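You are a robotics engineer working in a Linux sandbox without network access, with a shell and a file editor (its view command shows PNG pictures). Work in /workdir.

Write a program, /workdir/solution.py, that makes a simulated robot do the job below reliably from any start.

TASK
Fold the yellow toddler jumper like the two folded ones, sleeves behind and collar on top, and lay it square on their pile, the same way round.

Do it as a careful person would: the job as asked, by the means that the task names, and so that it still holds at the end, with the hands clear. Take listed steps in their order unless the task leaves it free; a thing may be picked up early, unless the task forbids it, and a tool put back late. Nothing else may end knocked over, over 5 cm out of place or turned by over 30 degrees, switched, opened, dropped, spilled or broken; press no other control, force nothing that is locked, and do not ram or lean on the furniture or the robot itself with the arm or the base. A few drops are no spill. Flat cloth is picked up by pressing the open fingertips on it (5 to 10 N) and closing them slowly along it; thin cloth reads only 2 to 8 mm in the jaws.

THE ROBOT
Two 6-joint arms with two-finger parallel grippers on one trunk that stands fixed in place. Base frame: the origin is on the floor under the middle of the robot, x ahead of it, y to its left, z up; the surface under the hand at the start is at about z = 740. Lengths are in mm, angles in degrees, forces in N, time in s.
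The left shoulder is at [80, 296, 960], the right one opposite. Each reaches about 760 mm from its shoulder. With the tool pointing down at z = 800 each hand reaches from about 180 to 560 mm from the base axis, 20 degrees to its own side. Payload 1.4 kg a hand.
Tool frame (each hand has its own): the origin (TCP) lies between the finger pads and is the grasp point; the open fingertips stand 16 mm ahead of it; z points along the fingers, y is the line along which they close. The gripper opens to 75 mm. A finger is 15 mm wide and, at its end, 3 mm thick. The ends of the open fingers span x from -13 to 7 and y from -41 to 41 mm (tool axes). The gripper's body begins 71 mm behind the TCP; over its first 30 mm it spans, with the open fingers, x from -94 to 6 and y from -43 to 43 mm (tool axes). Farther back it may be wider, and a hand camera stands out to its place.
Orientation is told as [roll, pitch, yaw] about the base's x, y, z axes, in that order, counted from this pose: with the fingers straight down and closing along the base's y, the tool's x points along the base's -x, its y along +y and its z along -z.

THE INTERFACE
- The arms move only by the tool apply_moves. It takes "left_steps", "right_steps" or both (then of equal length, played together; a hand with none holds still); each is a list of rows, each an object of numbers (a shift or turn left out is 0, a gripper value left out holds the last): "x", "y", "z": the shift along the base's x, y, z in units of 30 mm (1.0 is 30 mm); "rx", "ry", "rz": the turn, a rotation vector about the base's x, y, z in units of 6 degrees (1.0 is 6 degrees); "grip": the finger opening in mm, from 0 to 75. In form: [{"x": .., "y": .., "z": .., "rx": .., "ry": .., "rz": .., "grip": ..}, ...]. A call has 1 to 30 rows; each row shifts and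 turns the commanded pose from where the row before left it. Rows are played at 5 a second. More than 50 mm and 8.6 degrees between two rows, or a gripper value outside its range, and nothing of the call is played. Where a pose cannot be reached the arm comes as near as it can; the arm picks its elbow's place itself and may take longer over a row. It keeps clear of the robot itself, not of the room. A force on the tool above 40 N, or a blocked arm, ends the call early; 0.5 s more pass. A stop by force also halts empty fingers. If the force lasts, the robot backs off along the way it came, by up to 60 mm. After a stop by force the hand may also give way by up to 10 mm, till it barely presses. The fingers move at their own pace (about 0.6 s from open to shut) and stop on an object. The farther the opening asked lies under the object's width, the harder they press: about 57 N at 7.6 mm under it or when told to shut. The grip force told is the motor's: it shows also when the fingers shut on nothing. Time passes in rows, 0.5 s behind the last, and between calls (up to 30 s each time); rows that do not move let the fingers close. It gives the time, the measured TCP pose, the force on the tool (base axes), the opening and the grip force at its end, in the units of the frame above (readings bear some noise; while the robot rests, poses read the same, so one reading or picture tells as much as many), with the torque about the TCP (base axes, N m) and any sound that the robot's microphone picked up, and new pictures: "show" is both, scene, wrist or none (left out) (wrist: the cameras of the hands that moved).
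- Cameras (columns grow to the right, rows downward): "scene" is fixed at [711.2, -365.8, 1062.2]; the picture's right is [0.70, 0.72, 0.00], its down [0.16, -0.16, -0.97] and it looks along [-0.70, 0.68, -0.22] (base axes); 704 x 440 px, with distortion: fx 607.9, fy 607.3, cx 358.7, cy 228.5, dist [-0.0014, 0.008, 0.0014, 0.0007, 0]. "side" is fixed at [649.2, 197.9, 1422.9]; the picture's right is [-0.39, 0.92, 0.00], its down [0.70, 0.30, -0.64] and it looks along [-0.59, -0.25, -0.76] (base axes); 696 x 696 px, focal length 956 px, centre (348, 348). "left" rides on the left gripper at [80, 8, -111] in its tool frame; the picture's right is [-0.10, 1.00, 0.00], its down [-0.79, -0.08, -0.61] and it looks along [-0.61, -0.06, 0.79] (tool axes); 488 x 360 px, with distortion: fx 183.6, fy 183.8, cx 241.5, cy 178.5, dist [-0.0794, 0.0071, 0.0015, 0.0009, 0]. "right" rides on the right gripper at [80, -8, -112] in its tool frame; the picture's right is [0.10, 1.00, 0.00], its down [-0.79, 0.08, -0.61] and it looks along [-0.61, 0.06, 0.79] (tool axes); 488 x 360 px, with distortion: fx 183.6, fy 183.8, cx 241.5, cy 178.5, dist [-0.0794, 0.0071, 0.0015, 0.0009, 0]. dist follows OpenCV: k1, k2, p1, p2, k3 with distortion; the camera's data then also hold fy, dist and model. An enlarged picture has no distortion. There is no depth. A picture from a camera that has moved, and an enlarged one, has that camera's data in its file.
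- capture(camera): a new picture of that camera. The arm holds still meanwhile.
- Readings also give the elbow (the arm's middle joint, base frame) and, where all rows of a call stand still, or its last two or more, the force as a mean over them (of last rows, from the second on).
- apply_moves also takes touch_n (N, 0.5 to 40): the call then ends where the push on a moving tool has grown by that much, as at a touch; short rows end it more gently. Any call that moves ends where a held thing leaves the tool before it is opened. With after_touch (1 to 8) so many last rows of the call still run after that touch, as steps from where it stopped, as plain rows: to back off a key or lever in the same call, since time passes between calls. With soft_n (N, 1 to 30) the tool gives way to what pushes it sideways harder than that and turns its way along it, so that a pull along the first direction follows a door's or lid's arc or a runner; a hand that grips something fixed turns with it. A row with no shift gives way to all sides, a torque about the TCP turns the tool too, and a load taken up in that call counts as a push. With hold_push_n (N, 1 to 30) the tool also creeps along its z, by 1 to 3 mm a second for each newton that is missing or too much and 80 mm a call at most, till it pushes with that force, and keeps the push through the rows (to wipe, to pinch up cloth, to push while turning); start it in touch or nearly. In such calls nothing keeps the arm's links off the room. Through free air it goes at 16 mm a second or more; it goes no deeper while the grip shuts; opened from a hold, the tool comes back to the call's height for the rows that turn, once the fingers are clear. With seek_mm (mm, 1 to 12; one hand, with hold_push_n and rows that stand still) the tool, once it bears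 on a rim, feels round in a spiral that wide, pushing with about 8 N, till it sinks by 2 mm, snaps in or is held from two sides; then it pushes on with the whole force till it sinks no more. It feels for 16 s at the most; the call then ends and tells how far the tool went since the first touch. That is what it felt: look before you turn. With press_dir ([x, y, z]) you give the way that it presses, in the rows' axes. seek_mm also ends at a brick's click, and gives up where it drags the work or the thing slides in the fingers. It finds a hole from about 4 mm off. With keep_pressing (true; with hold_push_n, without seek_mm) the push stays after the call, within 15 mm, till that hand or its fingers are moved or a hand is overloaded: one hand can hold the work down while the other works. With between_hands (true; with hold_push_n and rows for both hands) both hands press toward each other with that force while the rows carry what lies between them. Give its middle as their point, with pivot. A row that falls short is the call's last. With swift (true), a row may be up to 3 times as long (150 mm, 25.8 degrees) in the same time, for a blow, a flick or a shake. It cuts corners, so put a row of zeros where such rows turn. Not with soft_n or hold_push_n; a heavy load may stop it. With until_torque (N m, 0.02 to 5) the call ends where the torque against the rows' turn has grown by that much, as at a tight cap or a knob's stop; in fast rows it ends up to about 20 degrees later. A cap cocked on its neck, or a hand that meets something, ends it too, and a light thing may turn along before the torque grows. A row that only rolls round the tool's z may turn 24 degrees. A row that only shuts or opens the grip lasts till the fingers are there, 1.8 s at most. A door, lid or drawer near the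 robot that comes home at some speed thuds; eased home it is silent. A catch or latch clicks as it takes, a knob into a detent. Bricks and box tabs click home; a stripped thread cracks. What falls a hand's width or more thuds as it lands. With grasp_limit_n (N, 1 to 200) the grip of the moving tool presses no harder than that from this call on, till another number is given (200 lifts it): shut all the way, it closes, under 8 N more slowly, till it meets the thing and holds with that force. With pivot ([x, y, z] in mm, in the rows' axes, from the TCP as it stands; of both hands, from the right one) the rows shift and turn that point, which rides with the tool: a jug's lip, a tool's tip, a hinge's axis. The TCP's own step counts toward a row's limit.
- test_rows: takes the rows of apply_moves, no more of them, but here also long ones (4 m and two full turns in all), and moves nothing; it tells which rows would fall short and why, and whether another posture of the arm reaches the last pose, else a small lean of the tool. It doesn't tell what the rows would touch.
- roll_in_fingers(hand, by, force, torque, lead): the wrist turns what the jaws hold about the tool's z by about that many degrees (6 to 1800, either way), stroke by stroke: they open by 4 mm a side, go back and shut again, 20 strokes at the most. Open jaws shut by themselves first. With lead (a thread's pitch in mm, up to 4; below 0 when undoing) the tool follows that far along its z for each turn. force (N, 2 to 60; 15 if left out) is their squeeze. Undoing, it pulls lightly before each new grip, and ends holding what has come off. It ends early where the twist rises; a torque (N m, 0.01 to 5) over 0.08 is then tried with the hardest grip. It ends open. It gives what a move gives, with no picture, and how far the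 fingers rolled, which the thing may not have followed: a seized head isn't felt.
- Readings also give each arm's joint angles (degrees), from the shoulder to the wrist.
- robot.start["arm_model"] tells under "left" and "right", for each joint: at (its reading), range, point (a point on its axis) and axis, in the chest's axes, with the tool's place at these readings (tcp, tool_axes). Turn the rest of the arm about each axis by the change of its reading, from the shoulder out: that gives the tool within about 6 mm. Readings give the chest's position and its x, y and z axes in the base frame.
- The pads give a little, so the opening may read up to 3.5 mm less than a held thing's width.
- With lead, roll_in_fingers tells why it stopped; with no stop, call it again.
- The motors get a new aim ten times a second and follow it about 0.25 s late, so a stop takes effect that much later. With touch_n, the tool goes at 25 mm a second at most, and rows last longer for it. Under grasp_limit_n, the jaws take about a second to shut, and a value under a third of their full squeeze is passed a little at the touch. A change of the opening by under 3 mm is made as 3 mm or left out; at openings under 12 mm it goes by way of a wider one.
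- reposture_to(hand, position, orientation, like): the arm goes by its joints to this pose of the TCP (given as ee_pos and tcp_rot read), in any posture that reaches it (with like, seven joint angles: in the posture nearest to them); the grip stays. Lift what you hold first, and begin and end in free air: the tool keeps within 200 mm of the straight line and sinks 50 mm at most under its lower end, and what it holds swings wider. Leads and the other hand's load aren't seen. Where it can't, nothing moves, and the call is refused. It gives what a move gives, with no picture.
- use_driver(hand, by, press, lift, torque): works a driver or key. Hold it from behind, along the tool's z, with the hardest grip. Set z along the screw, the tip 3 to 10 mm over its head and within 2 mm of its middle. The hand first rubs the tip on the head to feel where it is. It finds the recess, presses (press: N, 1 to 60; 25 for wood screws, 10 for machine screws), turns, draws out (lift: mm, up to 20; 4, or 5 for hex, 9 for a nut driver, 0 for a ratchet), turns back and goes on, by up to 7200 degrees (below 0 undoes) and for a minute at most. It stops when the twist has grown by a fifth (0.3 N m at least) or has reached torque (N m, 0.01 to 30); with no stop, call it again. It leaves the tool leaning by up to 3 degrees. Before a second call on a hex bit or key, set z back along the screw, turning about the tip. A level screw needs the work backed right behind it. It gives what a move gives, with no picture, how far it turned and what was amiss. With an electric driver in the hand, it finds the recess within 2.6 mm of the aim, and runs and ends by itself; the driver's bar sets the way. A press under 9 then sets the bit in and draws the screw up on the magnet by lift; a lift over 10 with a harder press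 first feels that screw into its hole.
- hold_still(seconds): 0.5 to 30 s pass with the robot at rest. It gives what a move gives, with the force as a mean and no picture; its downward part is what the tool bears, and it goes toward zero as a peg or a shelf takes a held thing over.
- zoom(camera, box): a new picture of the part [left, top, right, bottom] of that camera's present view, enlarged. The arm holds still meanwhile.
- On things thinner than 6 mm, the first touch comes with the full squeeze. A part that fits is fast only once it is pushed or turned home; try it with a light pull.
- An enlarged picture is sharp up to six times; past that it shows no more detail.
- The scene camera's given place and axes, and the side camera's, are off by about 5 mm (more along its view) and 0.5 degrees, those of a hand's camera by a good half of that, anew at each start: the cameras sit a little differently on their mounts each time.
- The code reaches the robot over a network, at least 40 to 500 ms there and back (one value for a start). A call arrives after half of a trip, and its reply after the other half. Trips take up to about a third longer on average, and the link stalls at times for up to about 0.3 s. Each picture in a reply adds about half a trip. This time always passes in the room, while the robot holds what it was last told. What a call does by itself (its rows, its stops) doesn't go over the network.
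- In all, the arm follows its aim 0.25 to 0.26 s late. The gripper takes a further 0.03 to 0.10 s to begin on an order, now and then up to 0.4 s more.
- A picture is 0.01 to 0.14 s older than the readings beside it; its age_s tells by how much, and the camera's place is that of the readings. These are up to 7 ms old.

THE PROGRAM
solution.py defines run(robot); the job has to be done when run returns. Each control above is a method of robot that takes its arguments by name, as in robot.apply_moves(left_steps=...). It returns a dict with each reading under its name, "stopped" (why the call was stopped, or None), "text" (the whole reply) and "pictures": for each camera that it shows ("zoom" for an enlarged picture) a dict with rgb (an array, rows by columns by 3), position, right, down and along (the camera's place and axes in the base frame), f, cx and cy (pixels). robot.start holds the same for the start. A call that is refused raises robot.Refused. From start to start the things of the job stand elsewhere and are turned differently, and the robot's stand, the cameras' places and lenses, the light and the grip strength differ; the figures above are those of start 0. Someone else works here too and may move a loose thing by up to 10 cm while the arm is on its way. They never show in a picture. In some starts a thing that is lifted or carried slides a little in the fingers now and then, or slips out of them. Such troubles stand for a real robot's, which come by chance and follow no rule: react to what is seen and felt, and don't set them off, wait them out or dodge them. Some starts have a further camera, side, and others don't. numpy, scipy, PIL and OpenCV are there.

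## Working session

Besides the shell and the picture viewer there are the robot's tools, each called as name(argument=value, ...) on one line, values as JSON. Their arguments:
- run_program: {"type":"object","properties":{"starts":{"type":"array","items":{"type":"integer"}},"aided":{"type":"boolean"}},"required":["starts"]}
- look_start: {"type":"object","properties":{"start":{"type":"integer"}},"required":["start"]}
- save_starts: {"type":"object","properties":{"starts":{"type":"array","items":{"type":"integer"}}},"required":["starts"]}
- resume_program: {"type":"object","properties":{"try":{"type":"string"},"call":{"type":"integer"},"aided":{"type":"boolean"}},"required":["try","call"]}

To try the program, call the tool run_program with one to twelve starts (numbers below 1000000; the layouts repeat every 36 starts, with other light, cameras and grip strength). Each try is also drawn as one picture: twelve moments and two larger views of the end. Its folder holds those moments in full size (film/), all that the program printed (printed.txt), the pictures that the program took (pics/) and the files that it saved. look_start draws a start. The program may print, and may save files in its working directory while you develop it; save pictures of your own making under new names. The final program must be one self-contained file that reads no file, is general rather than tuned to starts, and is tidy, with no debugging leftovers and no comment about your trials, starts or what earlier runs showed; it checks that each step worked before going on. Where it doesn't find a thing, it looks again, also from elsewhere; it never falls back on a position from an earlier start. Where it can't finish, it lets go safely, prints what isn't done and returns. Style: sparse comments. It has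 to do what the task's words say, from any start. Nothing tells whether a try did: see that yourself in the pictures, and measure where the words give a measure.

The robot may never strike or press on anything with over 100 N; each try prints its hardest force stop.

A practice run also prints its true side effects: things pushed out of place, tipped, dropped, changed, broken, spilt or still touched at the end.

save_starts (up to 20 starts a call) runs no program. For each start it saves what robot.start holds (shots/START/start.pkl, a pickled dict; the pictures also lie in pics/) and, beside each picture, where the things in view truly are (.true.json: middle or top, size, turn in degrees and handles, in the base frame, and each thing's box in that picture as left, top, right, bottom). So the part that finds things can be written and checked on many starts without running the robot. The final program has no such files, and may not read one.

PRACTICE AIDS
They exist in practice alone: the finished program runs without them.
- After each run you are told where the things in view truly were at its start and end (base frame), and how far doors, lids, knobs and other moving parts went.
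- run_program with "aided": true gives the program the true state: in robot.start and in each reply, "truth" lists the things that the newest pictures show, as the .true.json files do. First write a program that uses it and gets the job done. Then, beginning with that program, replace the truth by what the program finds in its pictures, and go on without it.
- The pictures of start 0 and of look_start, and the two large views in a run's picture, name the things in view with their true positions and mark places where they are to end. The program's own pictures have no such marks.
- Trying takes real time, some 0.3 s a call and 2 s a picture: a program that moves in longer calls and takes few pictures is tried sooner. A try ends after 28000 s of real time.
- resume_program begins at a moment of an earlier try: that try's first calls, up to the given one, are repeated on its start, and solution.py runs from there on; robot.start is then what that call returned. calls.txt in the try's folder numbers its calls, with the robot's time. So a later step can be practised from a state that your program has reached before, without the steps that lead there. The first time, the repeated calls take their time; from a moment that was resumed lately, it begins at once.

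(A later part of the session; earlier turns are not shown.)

```bash
cd /workdir/dev; cat core_rig.py; cat core_eye.py; cat devwrap.py; cat vary.py; cat fake.py
```

```text
class Stopped(Failed):
    pass


class Dropped(Stopped):
    pass


def between(a, b, k):
    return a[0] + k * (b[0] - a[0]), expm(k * logm(b[1] @ a[1].T)) @ a[1]


def apart(a, b, step, degrees):
    return max(np.linalg.norm(b[0] - a[0]) / step, np.degrees(np.linalg.norm(logm(b[1] @ a[1].T))) / degrees)


def tcp(pose):
    return pose[0] - pose[1] @ TIP, pose[1]


def row_between(a, b, count=1):
    (p, R), (p1, R1) = tcp(a), tcp(b)
    step = np.r_[(p1 - p) / 30, np.degrees(logm(R1 @ R.T)) / 6] / count
    return dict(zip(('x', 'y', 'z', 'rx', 'ry', 'rz'), map(float, step)))


class Rig:
    """Turns fingertip paths into rows and keeps track of what has been commanded."""

    def __init__(self, robot):
        self.robot, self.state, self.white = robot, robot.start, {}
        chest = np.array(robot.start['chest position'], float)
        self.arms = {h: Arm(robot.start['arm_model'][h], chest) for h in SIDE}
        self.aim, self.sent, self.trust = {}, {}, {}
        self.resync(SIDE, 100)

    def reading(self, hand):
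        R = rpy(*self.state[hand + '_tcp_rot'])
        return np.array(self.state[hand + '_ee_pos'], float) + R @ TIP, R

    def pose(self, hand):
        read = self.reading(hand)
        return between(self.arms[hand].asked(*read), read, 2)

    def resync(self, hands, trust=1):
        """Takes the readings for the commanded poses; trust is how many later readings they are worth."""
        for h in hands:
            self.aim[h], self.sent[h], self.trust[h] = self.pose(h), self.reading(h), trust

    def holds(self, hand):
        return 0.8 < self.state[hand + '_grip_width'] < 20

    def possible(self, hand, pose):
        row = row_between(self.sent[hand], self.arms[hand].asked(*pose))
        return 'hand would fall short' not in self.robot.test_rows(**{hand + '_steps': [row]})['text']

    def play(self, frames, show=False, retries=2):
        """Plays frames of ({hand: pose}, opening or None), a row each unless that is too long."""
        rows, owners = {h: [] for h in frames[0][0]}, []
        for n, (poses, grip) in enumerate(frames):
            asked = {h: self.arms[h].asked(*poses[h]) for h in rows}
            count = max(self.arms[h].rows_between(self.sent[h], asked[h]) for h in rows)
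            owners += [n] * count
            for h in rows:
                row = row_between(self.sent[h], asked[h], count)
                rows[h] += [row if grip is None else dict(row, grip=float(grip))] * count
                self.aim[h], self.sent[h] = poses[h], asked[h]
        for i in range(0, len(owners), 30):
            options = {h + '_steps': r[i:i + 30] for h, r in rows.items()}
            if show and i + 30 >= len(owners):
                options['show'] = 'wrist'
            self.state = self.robot.apply_moves(**options)
            why = self.state['stopped'] or 'out of reach' * ('out of reach' in self.state['text'])
            if why:
                self.resync(rows)
                lagged = re.search(r'row (\d+).*blocked', why)
                if lagged and retries:
                    return self.play(frames[owners[min(i + int(lagged[1]), len(owners)) - 1]:], show, retries - 1)
                raise (Dropped if 'left the tool' in why else Stopped)(why)

    def move(self, *stations, step=45, grip=None, show=False, lean=None, rest=0):
        """Leads the hands through stations of {hand: pose}, leaning them where the reach needs it."""
        frames, last = [], self.aim
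        for poses in stations:
            count = int(max(apart(last[h], poses[h], step, 7.5) for h in poses)) + 1
            for i in range(1, count + 1):
                frame = {h: between(last[h], poses[h], i / count) for h in poses}
                frames.append(({h: (p, self.arms[h].leaned(p, R, lean)) for h, (p, R) in frame.items()}, grip))
            last = poses
        self.play(frames + frames[-1:] * rest, show)

    def look(self, *stations, grip=0, lean=None):
        views = []
        for poses in stations:
            with suppress(Stopped):
                self.move(poses, grip=grip, show=True, lean=lean, rest=2)
                for h in poses:
                    views.append(View(self.state, h, self.arms[h], self.white))
                    self.trust[h] += 1
                    self.sent[h] = between(self.sent[h], self.reading(h), 1 / self.trust[h])
        return views

    def pinch(self, spots, opening, force, lean):
        """Presses the open fingertips on the cloth at {hand: pose}, closes them slowly and lifts a little."""
        def frame(lift, share, sway=0):
            poses = {}
            for h, (p, R) in spots.items():
                lowest = min((R @ vec(x, 0, 0))[2] for x in (-6, 8))
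                poses[h] = self.arms[h].pressing(p + (lift - lowest) * Z + sway * R[:, 1], R, share * force)
            return poses
        self.move(raised(spots, 30), grip=opening, lean=lean)
        self.play([(frame(*a), opening) for a in ((15, 0), (8, 0), (3, 0), (0, 0.25), (0, 0.6), (0, 1))])
        with suppress(Dropped):
            self.play([(frame(0, 1, (-1) ** i), w) for i, w in enumerate([*np.linspace(opening, 13, 6)[1:], 0, 0, 0, 0])])
        with suppress(Dropped):
            self.play([(frame(*a), 0) for a in ((0, 0.5), (0, 0), (8, 0), (18, 0))])
        return all(self.holds(h) for h in spots)

    def let_go(self, hands, opening, away):
        """Opens the fingers and draws back; the y of away counts toward each hand's own side."""
        self.play([({h: self.aim[h] for h in hands}, opening)] * 2)
        self.move({h: (self.aim[h][0] + away * (1, SIDE[h], 1), self.aim[h][1]) for h in hands}, step=30)


def raised(poses, height):
    return {h: (p + height * Z, R) for h, (p, R) in poses.items()}


def pair(frame, s, w, height, pitch=0, yaw=0, tilt=0):
    """Mirrored poses of both hands; yaw takes their cameras outward, tilt takes their bodies away from the robot."""
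    return {h: (frame.at(s, g * w, height), turn(Z, frame.yaw) @ turn(Y, tilt) @ rpy(0, pitch, -g * yaw))
            for h, g in SIDE.items()}


TABLE = 740.0
CELL = 2.0
GRID = np.stack(np.meshgrid(np.arange(90, 820, CELL), np.arange(-820, 600, CELL), indexing='ij'), -1)
GRIPPER = np.array([(245, 141), (230, 141), (179, 224), (177, 245), (122, 259), (122, 312), (162, 337), (162, 360),
                    (323, 360), (338, 300), (338, 237), (303, 237), (295, 214)])    # in the right hand's picture
# Half the outline of the spread jumper: distance from the collar's top, distance from the middle line.
OUTLINE = np.array([(7, 0), (3, 26), (-5, 49), (8, 64), (21, 98), (40, 146), (50, 168), (65, 194), (87, 225),
                    (103, 245), (148, 288), (196, 334), (254, 385), (290, 354), (257, 297), (200, 211), (162, 152),
                    (248, 152), (309, 141), (333, 136), (373, 132), (373, 0)], float)
RIM = np.vstack([np.linspace(a, b, int(np.linalg.norm(b - a)), endpoint=False) for a, b in zip(OUTLINE, OUTLINE[1:])])
RIM_OUT = np.gradient(RIM, axis=0)[:, ::-1] * (-1, 1)
RIM_OUT /= np.linalg.norm(RIM_OUT, axis=1)[:, None]
RIM_TREE = cKDTree(RIM)
ERROR_SIZES = np.r_[np.radians([1, 2.5, 3, 4, 3, 3]), [3] * 3, np.radians([0.35] * 3), 8, 8, 1]
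CAMERA_SAG = np.r_[np.zeros(8), -2, 0, np.radians(-0.5), np.zeros(4)]


class Lie:
    """A frame on the table: s runs along the heading, w across it to the robot's left."""

    def __init__(self, x, y, heading):
        self.numbers, self.origin = vec(x, y, heading), vec(x, y)
        c, s = np.cos(np.radians(heading)), np.sin(np.radians(heading))
        self.axes = np.array([(c, s), np.sign(c) * vec(-s, c)])
        self.heading, self.yaw = heading, (heading + 90) % 180 - 90
        self.lean = -np.r_[self.axes[1], 0]    # turning about this takes a hand's body toward the robot

    def at(self, s, w, height=0.0):
        return np.r_[self.origin + vec(s, w) @ self.axes, TABLE + height]

    def own(self, points):
        return (points[..., :2] - self.origin) @ self.axes.T

    def beyond(self, points):
        """How far points lie outside the outline of a jumper spread out in this frame."""
        own = self.own(points)
        own[..., 1] = abs(own[..., 1])
        distance, i = RIM_TREE.query(own)
        across = ((own - RIM[i]) * RIM_OUT[i]).sum(-1)
        return np.where(distance < 3, across, distance * np.sign(across))


class View:
    """A hand camera's picture, sorted into the yellow jumper, the pink pile and the rest."""

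    def __init__(self, state, hand, arm, white):
        picture = state['pictures'][hand]
        self.arm, self.place = arm, np.array(picture['position'], float)
        u, _, v = np.linalg.svd(np.c_[picture['right'], picture['down'], picture['along']])
        self.axes = u @ v
        self.lens = np.array([[picture['f'], 0, picture['cx']], [0, picture['fy'], picture['cy']], [0, 0, 1]])
        self.dist = np.array(picture['dist'], float)
        _, self.tool, points, axes = arm.forward(np.radians(state[hand + '_joint angles'])[arm.JOINTS])
        self.shifts, self.turns = np.cross(axes, self.place - points).T, axes.T

        rgb = cv2.GaussianBlur(picture['rgb'].astype(np.float32), (0, 0), 0.9)
        corners = GRIPPER if hand == 'right' else GRIPPER * (-1, 1) + (478, 0)
        free = cv2.fillPoly(np.ones(rgb.shape[:2], np.uint8), [corners.astype(np.int32)], 0) > 0
        if hand not in white:
            colours = rgb[free]
            blue = colours[:, 2] / (colours.sum(1) + 30)
            white[hand] = np.median(colours[blue >= np.median(blue)], axis=0)
        r, g, b = np.moveaxis(rgb / white[hand], -1, 0)
        warm = 0.6 * r + 0.4 * g
        yellow = (warm - b) / (warm + b + 0.08) > 0.19
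        pink = ((r - g) / (r + g + 0.08) > 0.06) & ~ndimage.binary_dilation(yellow, iterations=2)
        self.tints = {'jumper': warm - b, 'pile': r - g}
        self.masks = {'jumper': self.solid(yellow & free), 'pile': self.solid(pink & free)}
        self.known = free & (self.masks['jumper'] | self.masks['pile'] | (warm > 0.42))
        self.clear = ndimage.binary_erosion(free & (self.known | ndimage.binary_dilation(yellow | pink, iterations=3)), iterations=5)

    @staticmethod
    def solid(mask):
        """The mask without specks and without the holes that a print leaves."""
        for value, size in ((True, 150), (False, 2500)):
            labels, _ = ndimage.label(mask == value)
            mask = mask ^ ((labels > 0) & (np.bincount(labels.ravel())[labels] < size))
        return mask

    def camera(self, errors):
        place = self.place + self.shifts @ errors[:6] + self.tool @ errors[6:9] + errors[12:]
        return place, expm(self.turns @ errors[:6] + self.tool @ errors[9:12]) @ self.axes

    def edge_rays(self, kind):
        """Rays, in the camera's axes, through the places where the thing's tint has faded by half."""
        mask = self.masks[kind]
        pixels = np.argwhere(mask & ~ndimage.binary_erosion(mask) & self.clear)[::4]
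        if not len(pixels):
            return np.zeros((0, 3))
        slope = np.dstack(np.gradient(ndimage.gaussian_filter(mask.astype(float), 2)))[tuple(pixels.T)]
        out = -slope / (np.linalg.norm(slope, axis=1, keepdims=True) + 1e-9)
        across = pixels[:, None] + np.linspace(-3, 5, 17)[:, None] * out[:, None]
        tint = ndimage.map_coordinates(self.tints[kind], across.T, order=1, mode='nearest')
        inner, outer = tint[:2].mean(0), tint[-2:].mean(0)
        share = np.clip((tint - outer) / np.maximum(inner - outer, 1e-3), 0, 1).mean(0)
        pixels = pixels + (8.5 * share - 3.25)[:, None] * out
        flat = cv2.undistortPointsIter(pixels[:, None, ::-1].copy(), self.lens, self.dist, None, None, (3, 30, 1e-6))[:, 0]
        rays = np.c_[flat, np.ones(len(flat))]
        return rays[(rays @ self.axes[2]) / np.linalg.norm(rays, axis=1) < -0.45]

    def on_plane(self, rays, height, errors):
        place, axes = self.camera(errors)
        rays = rays @ axes.T
        return (place + rays * (TABLE + height - place[2]) / rays[:, 2:])[:, :2]

    def sample(self, image, z):
        """The image as seen on the grid at this height, and how steeply each cell is seen."""
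        place, axes = self.camera(self.arm.errors)
        rays = np.dstack([GRID - place[:2], np.full(GRID.shape[:2], z - place[2])])
        local = rays @ axes
        flat = local[..., :2] / np.maximum(local[..., 2:], 1)
        r2 = (flat ** 2).sum(-1, keepdims=True)
        pixels = flat * (1 + self.dist[0] * r2 + self.dist[1] * r2 ** 2) * np.diag(self.lens)[:2] + self.lens[:2, 2]
        seen = cv2.remap(image.astype(np.float32), pixels.astype(np.float32), None, cv2.INTER_LINEAR)
        return seen, (r2[..., 0] < 4) * -rays[..., 2] / np.linalg.norm(rays, axis=-1)


def top_view(views, kind, height):
    """The cells of the grid that the thing covers, each judged mostly by the views from right above it."""
    votes = np.zeros(GRID.shape[:2] + (2,))
    for view in views:
        seen, steep = view.sample(np.dstack([view.masks[kind], view.known]), TABLE + height)
        votes += seen * (steep > 0.3)[..., None] * steep[..., None] ** 10
    labels, count = ndimage.label(ndimage.binary_opening(votes[..., 0] > 0.5 * votes[..., 1] + 1e-9))
    if not count:
        return labels > 0
    return ndimage.binary_fill_holes(labels == 1 + np.bincount(labels.ravel())[1:].argmax())


def rim_of(mask):
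    return GRID[mask & ~ndimage.binary_erosion(mask)]


def softened(misses, scale):
    return np.sign(misses) * np.sqrt(np.log1p((misses / scale) ** 2))


def fit_lie(points, lie, scales=(25, 8, 3)):
    for scale in scales:
        lie = Lie(*least_squares(lambda p: softened(Lie(*p).beyond(points), scale), lie.numbers,
                                 x_scale=(1, 1, 0.3), max_nfev=25).x)
    return lie


def calibrate(views, lie, arms):
    """Finds the arms' and cameras' errors from views of the spread jumper, whose outline is known."""
    rays = [view.edge_rays('jumper') for view in views]
    errors_of = lambda p: dict(zip(arms, p[3:].reshape(len(arms), -1) * ERROR_SIZES + CAMERA_SAG))

    def misses(p):
        errors = errors_of(p)
        return Lie(*p[:3]).beyond(np.vstack([v.on_plane(r, 4, errors[v.arm]) for v, r in zip(views, rays)]))

    def cost(p, scale):
        tips = [arm.forward(arm.q0 + errors[:6])[0] - arm.tip0 for arm, errors in errors_of(p).items()]
        return np.r_[0.5 * softened(misses(p), scale), p[3:], np.ravel(tips) / 4]

    p = np.r_[lie.numbers, np.zeros(len(ERROR_SIZES) * len(arms))]
    for scale in (25, 10, 4, 2):
        p = least_squares(cost, p, args=(scale,), max_nfev=10).x
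    for arm, errors in errors_of(p).items():
        arm.errors = errors
    return Lie(*p[:3]), np.median(abs(misses(p)))


def edge_points(views, kind='jumper', height=4):
    return np.vstack([view.on_plane(view.edge_rays(kind), height, view.arm.errors) for view in views])


import pickle, time, sys, traceback
SHOT_TAGS = ('lay_on_pile',)
WATCH = True
class Proxy:
    """Development only: records every call."""
    def __init__(s, robot):
        s.r, s.start, s.log, s.Refused = robot, robot.start, [], getattr(robot, 'Refused', Exception)
        s.f = open('log.txt', 'w'); s.t0 = time.time(); s.rig = None; s.notes = []
    def say(s, *a):
        print(*a, file=s.f, flush=True)
    def where(s):
        f, names = sys._getframe(), []
        while f:
            if isinstance(f.f_locals.get('self'), Rig) and f.f_code.co_name[0] != '<': names.append(f.f_code.co_name)
            f = f.f_back
        return [n for n in names[::-1] if n not in ('do', 'play', 'move', 'attempt', 'lead', 'refit')] or ['do']
    def __getattr__(s, name):
        def call(**kw):
            path = s.where(); tag = '/'.join(path)
            if hasattr(s.r, 'fake'): s.r.path = path
            res = getattr(s.r, name)(**kw)
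            if name == 'test_rows':
                s.say('test', res['text'][:200]); return res
            s.log.append((tag, dict(res, job=dict(errors={h: a.errors.copy() for h, a in s.rig.arms.items()}, white=dict(s.rig.white), aim=dict(s.rig.aim), sent=dict(s.rig.sent))), {h: a.errors.copy() for h, a in s.rig.arms.items()}))
            s.say('#%d' % len(s.log), tag, name, 't=%s' % res.get('clock'), 'real %.0f' % (time.time() - s.t0), res.get('stopped') or '')
            if tag.endswith(('check_pile/look', 'survey/look')):
                for t in res.get('truth') or []:
                    if t['name'].startswith('yellow'): s.say('TRUTH', {k: t.get(k) for k in ('centre', 'corners', 'top_z', 'neck', 'lies_open')})
            if name == 'apply_moves':
                for h in SIDE:
                    if h + '_steps' in kw:
                        R = rpy(*res[h + '_tcp_rot']); p = np.array(res[h + '_ee_pos']) + R @ TIP
                        s.say('   ', h[0], len(kw[h + '_steps']), 'tip', p.round(1), res[h + '_tcp_rot'], 'err', (p - s.rig.sent[h][0]).round(1), 'F', res[h + '_ft_force'], 'w', res[h + '_grip_width'], res[h + '_grasp_force'])
                for l in res['text'].split('\n'):
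                    if not l.startswith(('clock', 'left_', 'right_', 'chest', 'left joints', 'right joints', 'stopped', 'stops so far')): s.say('    |', l[:300])
                rows = kw.get('left_steps') or kw.get('right_steps')
                if path[-1] in SHOT_TAGS and 'grip' not in rows[0] and len(rows) > 3:
                    for cam in ('scene', 'side') + ('left',) * bool(res['right_ee_pos'][1] > -200):
                        try: s.capture(camera=cam)
                        except s.Refused: pass
            return res
        return call
    def save(s):
        pickle.dump((s.start, s.log), open('log.pkl', 'wb'))

def note(*a):
    PROXY.say('NOTE', *a)

SCENES = [[711, -366, 1062], [642, -620, 1166], [608, -524, 1111], [142, -741, 1112], [494, -621, 1182], [115, -643, 1067], [-109, -534, 1092], [719, -826, 1125], [384, -579, 1184], [41, -667, 1175], [154, -673, 1063], [551, -481, 1088], [687, -478, 1086], [463, -688, 1037], [-75, -1009, 1226], [298, -719, 1091], [764, 475, 1090], [732, 392, 1181], [-43, -678, 1039], [801, -473, 1170], [-16, -846, 1263], [794, 468, 1098], [762, 362, 1145], [410, -720, 1056], [204, -632, 1103], [35, -686, 1169], [202, -637, 1162], [-261, 385, 1167], [740, -450, 1052], [713, -528, 1061], [710, -488, 1026], [-132, -865, 1094], [337, -627, 1102], [248, -1030, 1124], [130, -706, 1064], [-43, -619, 1129]]
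RESUME = []
def run(robot):
    global PROXY
    PROXY = robot = Proxy(robot)
    saved = [d for d in RESUME if abs(d['clock'] - robot.start['clock']) < 0.05]
    if saved:
        d = saved[0]
        robot.start = dict(robot.start, arm_model=d['model'], **{'chest position': d['chest']})
        job = robot.rig = Job(robot)
        for h in SIDE:
            job.arms[h].errors = np.array(d['errors'][h]); job.white[h] = np.array(d['white'][h], np.float32)
            job.aim[h], job.sent[h] = tuple(map(np.array, d['aim'][h])), tuple(map(np.array, d['sent'][h]))
        work = lambda: experiment(job, d)
    else:
        job = robot.rig = Job(robot)
        x = np.array(robot.start['pictures']['scene']['position'])
        vary(int(np.argmin(np.linalg.norm(np.array(SCENES) - x, axis=1))))
        work = job.do
    try:
        work()
    except Exception as e:
        tb = traceback.extract_tb(e.__traceback__)
        note('FAILED', repr(e)[:150], [(t.name, t.lineno) for t in tb[1:]])
        print('FAILED', len(robot.log), repr(e)[:90], [t.name for t in tb[2:]])
    finally:
        robot.save()

def noted(d, word):
    import re
    line = [n for n in d['notes'] if n.startswith('NOTE ' + word)][-1]
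    v = [float(x) for x in re.findall(r'-?\d+\.?\d*', line)]
    box = Box.__new__(Box); box.middle, box.yaw, box.length, box.width = vec(*v[:2]), *v[2:5]
    box.frame = Lie(*Lie(*v[:3]).at(-box.length / 2, 0)[:2], box.yaw)
    return box

def vary(start):
    if start is None: return
    k = start % 12
    CARRY.update((dict(), dict(bite=45, opening=66), dict(bite=55, opening=75), dict(bite=45, opening=66, force=11, tilt=5))[k % 4])
    note('variant', CARRY)
import sys, pickle, os, json, glob, numpy as np, cv2
os.chdir('/tmp')
src=open(os.environ.get('SRC','/workdir/solution.py')).read()
PILES={2:(352,-454),4:(352,-554),7:(352,-454),12:(402,-454),30:(302,-554),33:(352,-554)}
class Fake:
    fake=True
    class Refused(Exception): pass
    def __init__(s,i,g):
        s.g=g; st=s.start=pickle.load(open(f'/workdir/shots/{i}/start.pkl','rb')); s.path=['']
        s.pile=PILES.get(i)
        for f in glob.glob(f'/workdir/shots/{i}/pics/*.true.json'):
            for t in json.load(open(f))['things']:
                if 'neck' in t: neck=t['neck']
                elif t['name'].startswith('folded') and t['centre'][2]>770: s.pile=t['centre'][:2]
        s.lie=g['Lie'](neck[0]+5,neck[1],180); s.half=g['OUTLINE']; s.z=742
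        s.arms={h:g['Arm'](st['arm_model'][h],np.array(st['chest position'])) for h in g['SIDE']}
        s.p={h:np.array(st[h+'_ee_pos'],float) for h in s.arms}; s.R={h:g['rpy'](*st[h+'_tcp_rot']) for h in s.arms}; s.w={h:75 for h in s.arms}
        s.mount={}
        for h in s.arms:
            pic=st['pictures'][h]; s.mount[h]=(s.R[h].T@(pic['position']-s.p[h]),s.R[h].T@np.c_[pic['right'],pic['down'],pic['along']])
        s.t=0; s.n=0
    def render(s,h):
        pic=dict(s.start['pictures'][h]); c=s.p[h]+s.R[h]@s.mount[h][0]; A=s.R[h]@s.mount[h][1]
        pic.update(position=c,right=A[:,0],down=A[:,1],along=A[:,2])
        K=np.array([[pic['f'],0,pic['cx']],[0,pic['fy'],pic['cy']],[0,0,1]])
        if not hasattr(s,'rays'+h):
            uv=np.stack(np.meshgrid(np.arange(488.),np.arange(360.)),-1).reshape(-1,1,2)
            u=cv2.undistortPointsIter(uv,K,pic['dist'],None,None,(3,30,1e-6))[:,0]; setattr(s,'rays'+h,np.c_[u,np.ones(len(u))].reshape(360,488,3))
        d=getattr(s,'rays'+h)@A.T; img=np.full((360,488,3),130,np.uint8)
        def paint(poly,z,col):
            m=np.zeros((2000,1000),np.uint8); cv2.fillPoly(m,[np.round(poly+(0,1000)).astype(np.int32)],1)
            P=c+d*((z-c[2])/np.minimum(d[...,2:],-1e-3))
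            img[cv2.remap(m,P[...,0].astype(np.float32),(P[...,1]+1000).astype(np.float32),cv2.INTER_NEAREST)>0]=col
        paint(np.array(s.pile)+np.array([(-92,-92),(92,-92),(92,92),(-92,92)]),785,(115,86,88))
        own=np.vstack([s.half,s.half[::-1]*(1,-1)]); paint(s.lie.origin+own@s.lie.axes,s.z,(91,73,35))
        pic['rgb']=img; return pic
    def apply_moves(s,show=None,**k):
        g=s.g; out=dict(s.start,stopped=None,text='',pictures={}); s.n+=1
        n=max(len(k.get(h+'_steps') or []) for h in s.arms); track={}
        for h in s.arms:
            rows=k.get(h+'_steps') or []
            assert len(rows)<=30
            track[h]=[] if rows else [s.shape(h)]*n
            for r in rows:
                dp=np.array([r.get(a,0) for a in 'xyz'])*30; dr=np.array([r.get(a,0) for a in ('rx','ry','rz')])*6
                assert np.linalg.norm(dp)<=50 and np.linalg.norm(dr)<=8.6
                s.p[h]=s.p[h]+dp; s.R[h]=g['expm'](np.radians(dr))@s.R[h]
                q=s.arms[h].inverse(s.p[h]+s.R[h]@g['TIP'],s.R[h])
                if q is None or (q<s.arms[h].limits[:,0]).any() or (q>s.arms[h].limits[:,1]).any(): print('  unreachable',s.path,h,s.p[h].round())
                cam=s.p[h]+s.R[h]@s.mount[h][0]
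                if cam[2]<775+min(0,(s.p[h]+s.R[h]@g['TIP'])[2]-742) or (cam[2]<865 and cam[0]<200 and abs(cam[1])<400): print('  camera low',s.path,h,cam.round())
                track[h].append(s.shape(h))
                if 'grip' in r:
                    if s.w[h]==0 and r['grip']>0 and s.p[h][2]<850: s.released(h)
                    s.w[h]=r['grip']
            q=s.arms[h].inverse(s.p[h]+s.R[h]@g['TIP'],s.R[h])
            out[h+'_ee_pos']=s.p[h]+(0,0,max(0,740-min((s.p[h]+s.R[h]@(g['TIP']+(0,e*s.w[h]/2,0)))[2] for e in (-1,1)))); out[h+'_tcp_rot']=g['Rotation'].from_matrix(s.R[h]@np.diag([-1.,1,-1])).as_euler('xyz',degrees=True).round(3).tolist()
            if q is not None: out[h+'_joint angles']=np.insert(np.degrees(q),2,0)
            out[h+'_grip_width']=max(s.w[h],4)
            if show and rows: out['pictures'][h]=s.render(h)
        gap=min(np.min(np.linalg.norm(a[:,None,:3]-b[None,:,:3],axis=2)-a[:,None,3]-b[None,:,3]) for a,b in zip(track['left'],track['right']))
        if gap<75: print('  hands close %.0f'%gap,s.path,s.p['left'].round(),s.p['right'].round())
        s.t+=0.2*max(len(k.get(h+'_steps') or []) for h in s.arms)+0.8; out['clock']=round(s.t,1)
        s.last=out; return out
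    def shape(s,h):
        g=s.g; p,R=s.p[h],s.R[h]
        own=[(0,0,0,12),(-15,0,-35,25)]+[(x,y,-86,17) for x in (-78,-45,-10) for y in (-28,0,28)]+[(0,0,-125,35),(0,0,-165,38),(80,0,-111,24),(40,0,-125,12)]
        out=[np.r_[p+R@np.array(o[:3]),o[3]] for o in own]
        q=s.arms[h].inverse(p+R@g['TIP'],R)
        if q is not None:
            pts=s.arms[h].forward(q)[2]; w=p+R@g['TIP']+R@s.arms[h].wrist
            for a,b in ((pts[1],pts[2]),(pts[2],pts[3]),(pts[3],w)): out+=[np.r_[a+(b-a)*t,38] for t in np.linspace(0,1,7)]
        return np.array(out)
    def released(s,h):
        g=s.g; O=g['OUTLINE']; p=s.p[h]+s.R[h]@g['TIP']; rect=lambda a:np.array([(0,0),(0,92),(a,92),(a,0)],float)
        if 'turn_over' in s.path and h=='right':
            s.lie=g['WORK']; s.half=np.vstack([O[:6],[(80,170),(178,200),(330,150),(330,134)],O[20:]])
        if 'sleeves_in' in s.path and h=='right': s.half=np.vstack([O[:5],[(35,135),(190,198),(200,160),(248,152)],O[19:]])
        if 'turn_in' in s.path and h=='right': s.half=np.vstack([O[:4],[(25,92),(360,92),(360,0)]]); s.z=750
        if 'fold_in_half' in s.path and h=='right': s.lie=g['Lie'](*s.lie.at(200,0)[:2],s.lie.heading); s.half=rect(190); s.z=758
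        if ('lay_on_pile' in s.path or 'carry' in s.path): s.lie=g['Lie'](s.pile[0]-90,s.pile[1],0); s.z=808
    def capture(s,**k): return dict(s.last,pictures={})
    def test_rows(s,**k): return dict(text='')
for i in map(int,sys.argv[1:]):
    g={}; exec(src,g); f=Fake(i,g); print('start',i); g['run'](f); print('  time',round(f.t),'calls',f.n)
    if os.environ.get('V'): os.system('grep NOTE log.txt')
```

```bash
cd /workdir/dev; cat tv.py; echo ------; cat tl.py; echo -----; cat hang.py; echo ----; ls ../runs | tail -20; df -h /workdir | tail -1
```

```text
"""tv.py RUN starts tag[:index] halfwidth scale [height] -> calibrated ortho mosaics of runs of consecutive look calls"""
import sys,pickle,glob
from sheet import tile,label,load,bright,fit
exec(open('core_arm.py').read()+open('core_eye.py').read())
def groups(run):
    st,log=load(run); out=[]; prev=None
    for i,(t,r,e) in enumerate(log,1):
        if t.endswith('look') and r.get('pictures'):
            if prev!=(t,i-1): out.append((t,i,[]))
            out[-1][2].append((r,e)); prev=(t,i)
    return st,out
def ortho(st,items,height,half,scale,xr=(170,690),yc=None,overlay=True):
    arms={h:Arm(st['arm_model'][h],np.array(st['chest position'])) for h in SIDE}; white={}; views=[]
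    acc=np.zeros(GRID.shape[:2]+(3,)); best=np.zeros(GRID.shape[:2])
    for r,e in items:
        for h in SIDE:
            if h in r['pictures']:
                arms[h].errors=np.r_[e[h],0,0,0][:15]; v=View(r,h,arms[h],white); views.append((v,r['pictures'][h]['rgb']/white[h]*190))
    m=top_view([v for v,_ in views],'jumper',height)
    P=GRID[m] if m.any() else GRID.reshape(-1,2)
    yc=(P[:,1].min()+P[:,1].max())/2 if yc is None else yc
    if xr is None: c=(P[:,0].min()+P[:,0].max())/2; xr=(c-half,c+half)
    xs=np.arange(xr[1],xr[0],-scale); ys=np.arange(yc+half,yc-half,-scale)
    G=globals()['GRID']; globals()['GRID']=np.stack(np.meshgrid(xs,ys,indexing='ij'),-1)
    acc=np.zeros(GRID.shape[:2]+(3,)); best=np.zeros(GRID.shape[:2])
    for v,rgb in views:
        seen,steep=v.sample(np.dstack([rgb,v.known|ndimage.binary_closing(v.known,iterations=4)]),TABLE+height); w=(seen[...,3]>0.99)*steep
        k=w>best; acc[k]=seen[...,:3][k]; best=np.maximum(best,w)
    globals()['GRID']=G
    a=np.clip(acc,0,255).astype(np.uint8)
    for x in range(100,900,100):
        i=int((xr[1]-x)/scale); cv2.line(a,(0,i),(12,i),(0,90,255),1); cv2.putText(a,str(x),(14,i+4),0,0.4,(0,90,255),1)
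    for y in range(-900,900,100):
        j=int((yc+half-y)/scale); cv2.line(a,(j,0),(j,12),(0,90,255),1); cv2.putText(a,str(y),(j+2,22),0,0.4,(0,90,255),1)
    if overlay:
        for x,y in rim_of(m)[::3]: cv2.circle(a,(int((yc+half-y)/scale),int((xr[1]-x)/scale)),0,(255,0,0),-1)
    return a
if __name__=='__main__':
    n,starts,tags=sys.argv[1],sys.argv[2].split(','),sys.argv[3].split(',')
    half,scale=float(sys.argv[4]),float(sys.argv[5]); height=float(sys.argv[6]) if len(sys.argv)>6 else 5
    ims=[]
    for s in starts:
        st,gs=groups(f'{n}_start{s}')
        for tag in tags:
            tag,_,k=tag.partition(':'); sel=[g for g in gs if tag in g[0]]
            if k: sel=sel[int(k):][:1]
            for t,i,items in sel:
                small=any(w in t for w in('packet','pile'))
                ims.append(label(ortho(st,items,68 if 'check_pile' in t else 18 if 'packet' in t else height,half,scale,None if small or len(sys.argv)>7 else (170,690)),f'{s} #{i} {t.split("/")[0]}'))
    tile(ims,1990)
------
"""tl.py RUN starts offsets half scale height: the surveys counted back from the one before find_pile / the end"""
exec(open('tv.py').read().split("if __name__")[0])
n,starts=sys.argv[1],sys.argv[2].split(','); ims=[]
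for s in starts:
    st,gs=groups(f'{n}_start{s}'); log=load(f'{n}_start{s}')[1]
    sv=[g for g in gs if 'survey' in g[0]]
    first=[i for i,(t,r,e) in enumerate(log,1) if t.startswith('fold_in_half')]
    if not first: continue
    k=max(j for j,g in enumerate(sv) if g[1]<first[0])
    for o in sys.argv[3].split(','):
        if k+int(o)<len(sv):
            t,i,items=sv[k+int(o)]; ims.append(label(ortho(st,items,18 if int(o)>0 else 8,float(sys.argv[4]),float(sys.argv[5]),None),f'{s} #{i}'))
tile(ims,1990)
-----
import sys
from sheet import *
n=sys.argv[1]; ims=[]
for s in sys.argv[2].split(','):
    log=load(f'{n}_start{s}')[1]; seq=[(i,r) for i,(t,r,c) in enumerate(log,1) if t.startswith('lay_on_pile')]
    R=[(i,r['pictures']['right']['rgb']) for i,r in seq if 'right' in r.get('pictures',{}) and r['right_grip_width']<40]
    L=[(i,r['pictures']['left']['rgb']) for i,r in seq if 'left' in r.get('pictures',{}) and 'right_ee_pos' not in r]
    for i,a in R[:2]: ims.append(label(fit(bright(a,150)[::-1,::-1][:,60:420],240),f'{s} #{i}'))
    for i,a in L[-1:]: ims.append(label(fit(bright(a,150)[::-1,::-1][:220,260:],240),f'{s} #{i}'))
tile(ims,1500 if len(sys.argv)<4 else int(sys.argv[3]))
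----
025_start20
025_start21
025_start22
025_start23
026_start12
026_start14
026_start17
026_start23
027_start24
027_start25
027_start26
027_start27
027_start28
027_start29
027_start30
027_start31
027_start32
027_start33
027_start34
027_start35
/dev/vda        252G   10G   72G  13% /
```

```bash
cd /workdir/dev; cp job.py job_027.py; cp core_rig.py core_rig_027.py; python3 tv.py 027 24,25,26,28,29,30,31,32,33,34,35 survey:2 220 1.35 7 c
```

```text
(no output)
```

View /workdir/v/a.png

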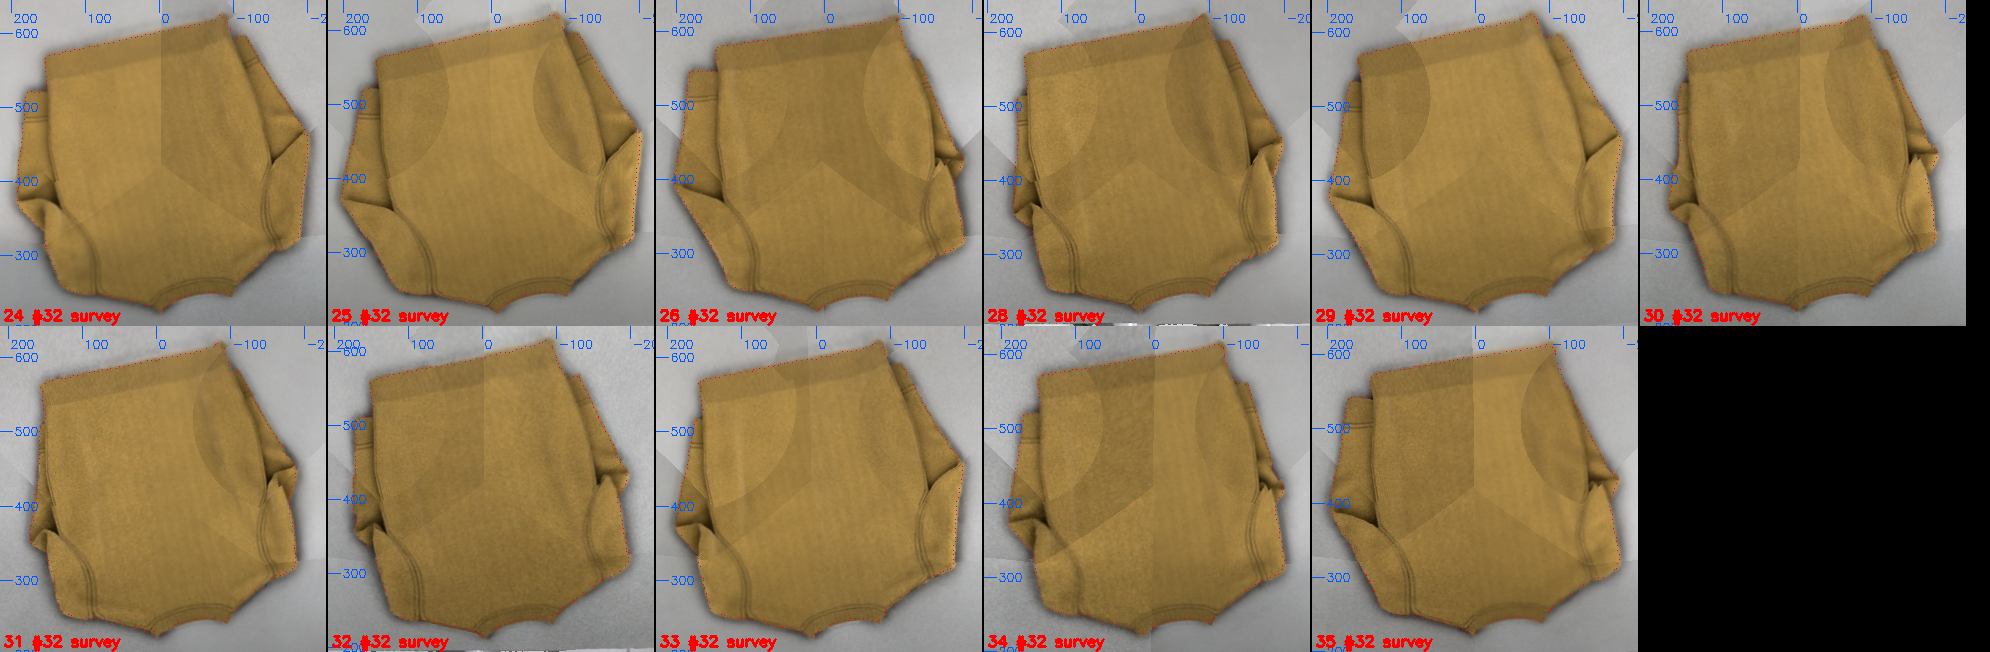

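```bash
cd /workdir/dev; python3 tv.py 027 24,25,26,28,29,30,31,32,33,34,35 survey:3 220 1.35 7 c; for s in 24 25 26 28 29 30 31 32 33 34 35; do echo $s; grep "NOTE" ../runs/027_start$s/log.txt | grep "widths\|turn in\|pinch\|cuff" | sed 's/NOTE //' | tr '\n' ';' | cut -c1-520; echo; done
```

```text
24
pinch 0 [3.2, 3.2];pinch 0 [2.2, 2.2];widths [[159, 177, 197, 199, 179, 162, 128], [153, 176, 198, 195, 172, 154, 128]];turn in left [180. 203. 175.   4.];pinch 0 [3.6];turn in right [180. 201. 175.   4.];pinch 0 [3.6];widths [[106, 104, 99, 101, 108, 101, 102], [99, 94, 91, 93, 95, 97, 97]];cuff left [279.  97.];pinch 0 [4.0];widths [[108, 106, 101, 103, 102, 98, 100], [96, 94, 92, 93, 95, 97, 97]];pinch 0 [1.8, 1.8];

25
pinch 0 [3.2, 3.4];pinch 0 [2.1, 2.2];widths [[162, 186, 211, 215, 189, 165, 132], [151, 170, 191, 191, 168, 152, 127]];turn in left [180. 218. 175.  -1.];pinch 0 [3.2];turn in right [180. 195. 175.   6.];pinch 0 [2.9];widths [[108, 99, 95, 96, 101, 105, 107], [94, 92, 91, 93, 92, 97, 94]];turn in left [ 55. 109.  55.  74.];pinch 0 [3.9];widths [[104, 104, 101, 102, 103, 105, 106], [90, 90, 92, 92, 92, 97, 94]];pinch 0 [1.8, 2.0];

26
pinch 0 [4.0, 3.7];pinch 0 [2.2, 2.2];widths [[151, 171, 195, 205, 184, 169, 159], [158, 167, 183, 172, 158, 146, 132]];turn in left [180. 205. 175.   3.];pinch 0 [4.0];turn in right [170. 183. 165.  10.];pinch 0 [1.9];widths [[102, 96, 91, 93, 95, 98, 99], [119, 108, 89, 91, 90, 92, 94]];turn in right [ 45. 119.  45.  64.];pinch 0 [4.3];widths [[95, 93, 90, 93, 95, 96, 98], [91, 99, 98, 96, 91, 91, 93]];pinch 0 [2.5, 0.0];pinch 1 [5.0, 2.8];

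28
pinch 0 [3.2, 3.2];pinch 0 [2.1, 2.1];widths [[158, 166, 186, 177, 161, 151, 133], [151, 163, 183, 182, 162, 149, 124]];turn in left [165. 186. 160.   9.];pinch 0 [4.5];turn in right [180. 187. 175.   8.];pinch 0 [3.5];widths [[91, 83, 86, 95, 130, 94, 99], [96, 98, 94, 93, 91, 93, 89]];cuff left [262. 119.];pinch 0 [1.4];widths [[93, 82, 88, 94, 99, 100, 88], [96, 98, 93, 92, 90, 94, 89]];pinch 0 [1.7, 2.1];

29
pinch 0 [3.6, 3.4];pinch 0 [2.6, 2.5];widths [[161, 179, 199, 202, 174, 157, 129], [153, 167, 190, 190, 169, 154, 122]];turn in left [180. 207. 175.   3.];pinch 0 [3.9];turn in right [180. 195. 175.   6.];pinch 0 [3.5];widths [[101, 99, 97, 98, 98, 105, 102], [99, 95, 92, 93, 91, 94, 96]];pinch 0 [2.2, 1.6];

30
pinch 0 [3.5, 3.5];pinch 0 [2.2, 2.6];widths [[151, 159, 184, 175, 153, 142, 122], [154, 164, 184, 173, 159, 148, 131]];turn in left [170. 184. 165.   9.];pinch 0 [3.8];turn in right [170. 184. 165.   9.];pinch 0 [2.9];widths [[87, 87, 88, 95, 111, 109, 86], [106, 99, 91, 93, 92, 92, 93]];cuff left [284. 115.];pinch 0 [1.9];widths [[85, 84, 86, 90, 94, 91, 86], [106, 98, 93, 94, 91, 92, 92]];

31
pinch 0 [3.8, 3.5];pinch 0 [2.4, 2.4];widths [[161, 170, 187, 174, 155, 143, 134], [150, 163, 179, 175, 154, 138, 121]];turn in left [160. 188. 155.   8.];pinch 0 [3.8];turn in right [180. 181. 175.  10.];pinch 0 [3.5];widths [[91, 81, 92, 99, 104, 96, 87], [97, 99, 94, 95, 100, 100, 96]];

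32
pinch 0 [3.4, 3.5];pinch 0 [2.6, 2.2];widths [[152, 165, 185, 180, 167, 155, 125], [160, 169, 188, 182, 168, 156, 130]];turn in left [170. 186. 165.   9.];pinch 0 [3.2];turn in right [175. 190. 170.   8.];pinch 0 [1.8];widths [[124, 115, 104, 110, 113, 110, 108], [107, 103, 98, 99, 97, 98, 95]];turn in left [ 55. 129.  55.  54.];pinch 0 [3.9];widths [[118, 114, 108, 111, 114, 114, 109], [104, 104, 98, 99, 97, 98, 95]];pinch 0 [2.0, 0.9];

33
pinch 0 [2.6, 2.6];pinch 0 [2.1, 2.1];widths [[157, 171, 190, 184, 159, 141, 123], [162, 179, 201, 199, 173, 159, 134]];turn in left [175. 192. 170.   7.];pinch 0 [2.6];turn in right [180. 204. 175.   3.];pinch 0 [3.9];widths [[108, 100, 97, 97, 98, 96, 95], [94, 91, 88, 90, 92, 94, 95]];turn in left [ 45. 108.  45.  75.];pinch 0 [4.2];widths [[115, 107, 102, 100, 100, 96, 94], [88, 87, 89, 91, 94, 94, 95]];pinch 0 [1.8, 2.1];

34
pinch 0 [3.5, 3.4];pinch 0 [2.2, 2.2];widths [[157, 172, 194, 190, 170, 153, 125], [156, 162, 176, 166, 160, 150, 129]];turn in left [175. 196. 170.   6.];pinch 0 [3.8];turn in right [165. 177. 160.  12.];pinch 0 [2.9];widths [[87, 91, 88, 92, 101, 93, 92], [96, 100, 110, 129, 158, 98, 100]];cuff right [270. 152.];pinch 0 [1.9];widths [[88, 90, 88, 92, 101, 95, 94], [101, 120, 126, 121, 114, 104, 91]];pinch 0 [1.9, 1.6];

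35
pinch 0 [3.8, 3.8];pinch 0 [2.2, 2.2];widths [[153, 174, 195, 202, 179, 164, 120], [161, 170, 185, 171, 153, 137, 133]];turn in left [180. 203. 175.   4.];pinch 0 [4.5];turn in right [170. 186. 165.   9.];pinch 0 [2.0];widths [[104, 97, 92, 94, 97, 99, 96], [114, 109, 100, 99, 101, 98, 100]];turn in right [ 45. 115.  45.  68.];pinch 0 [3.6];widths [[95, 87, 91, 92, 96, 99, 95], [120, 110, 104, 103, 104, 99, 99]];pinch 0 [2.3, 2.7];
```

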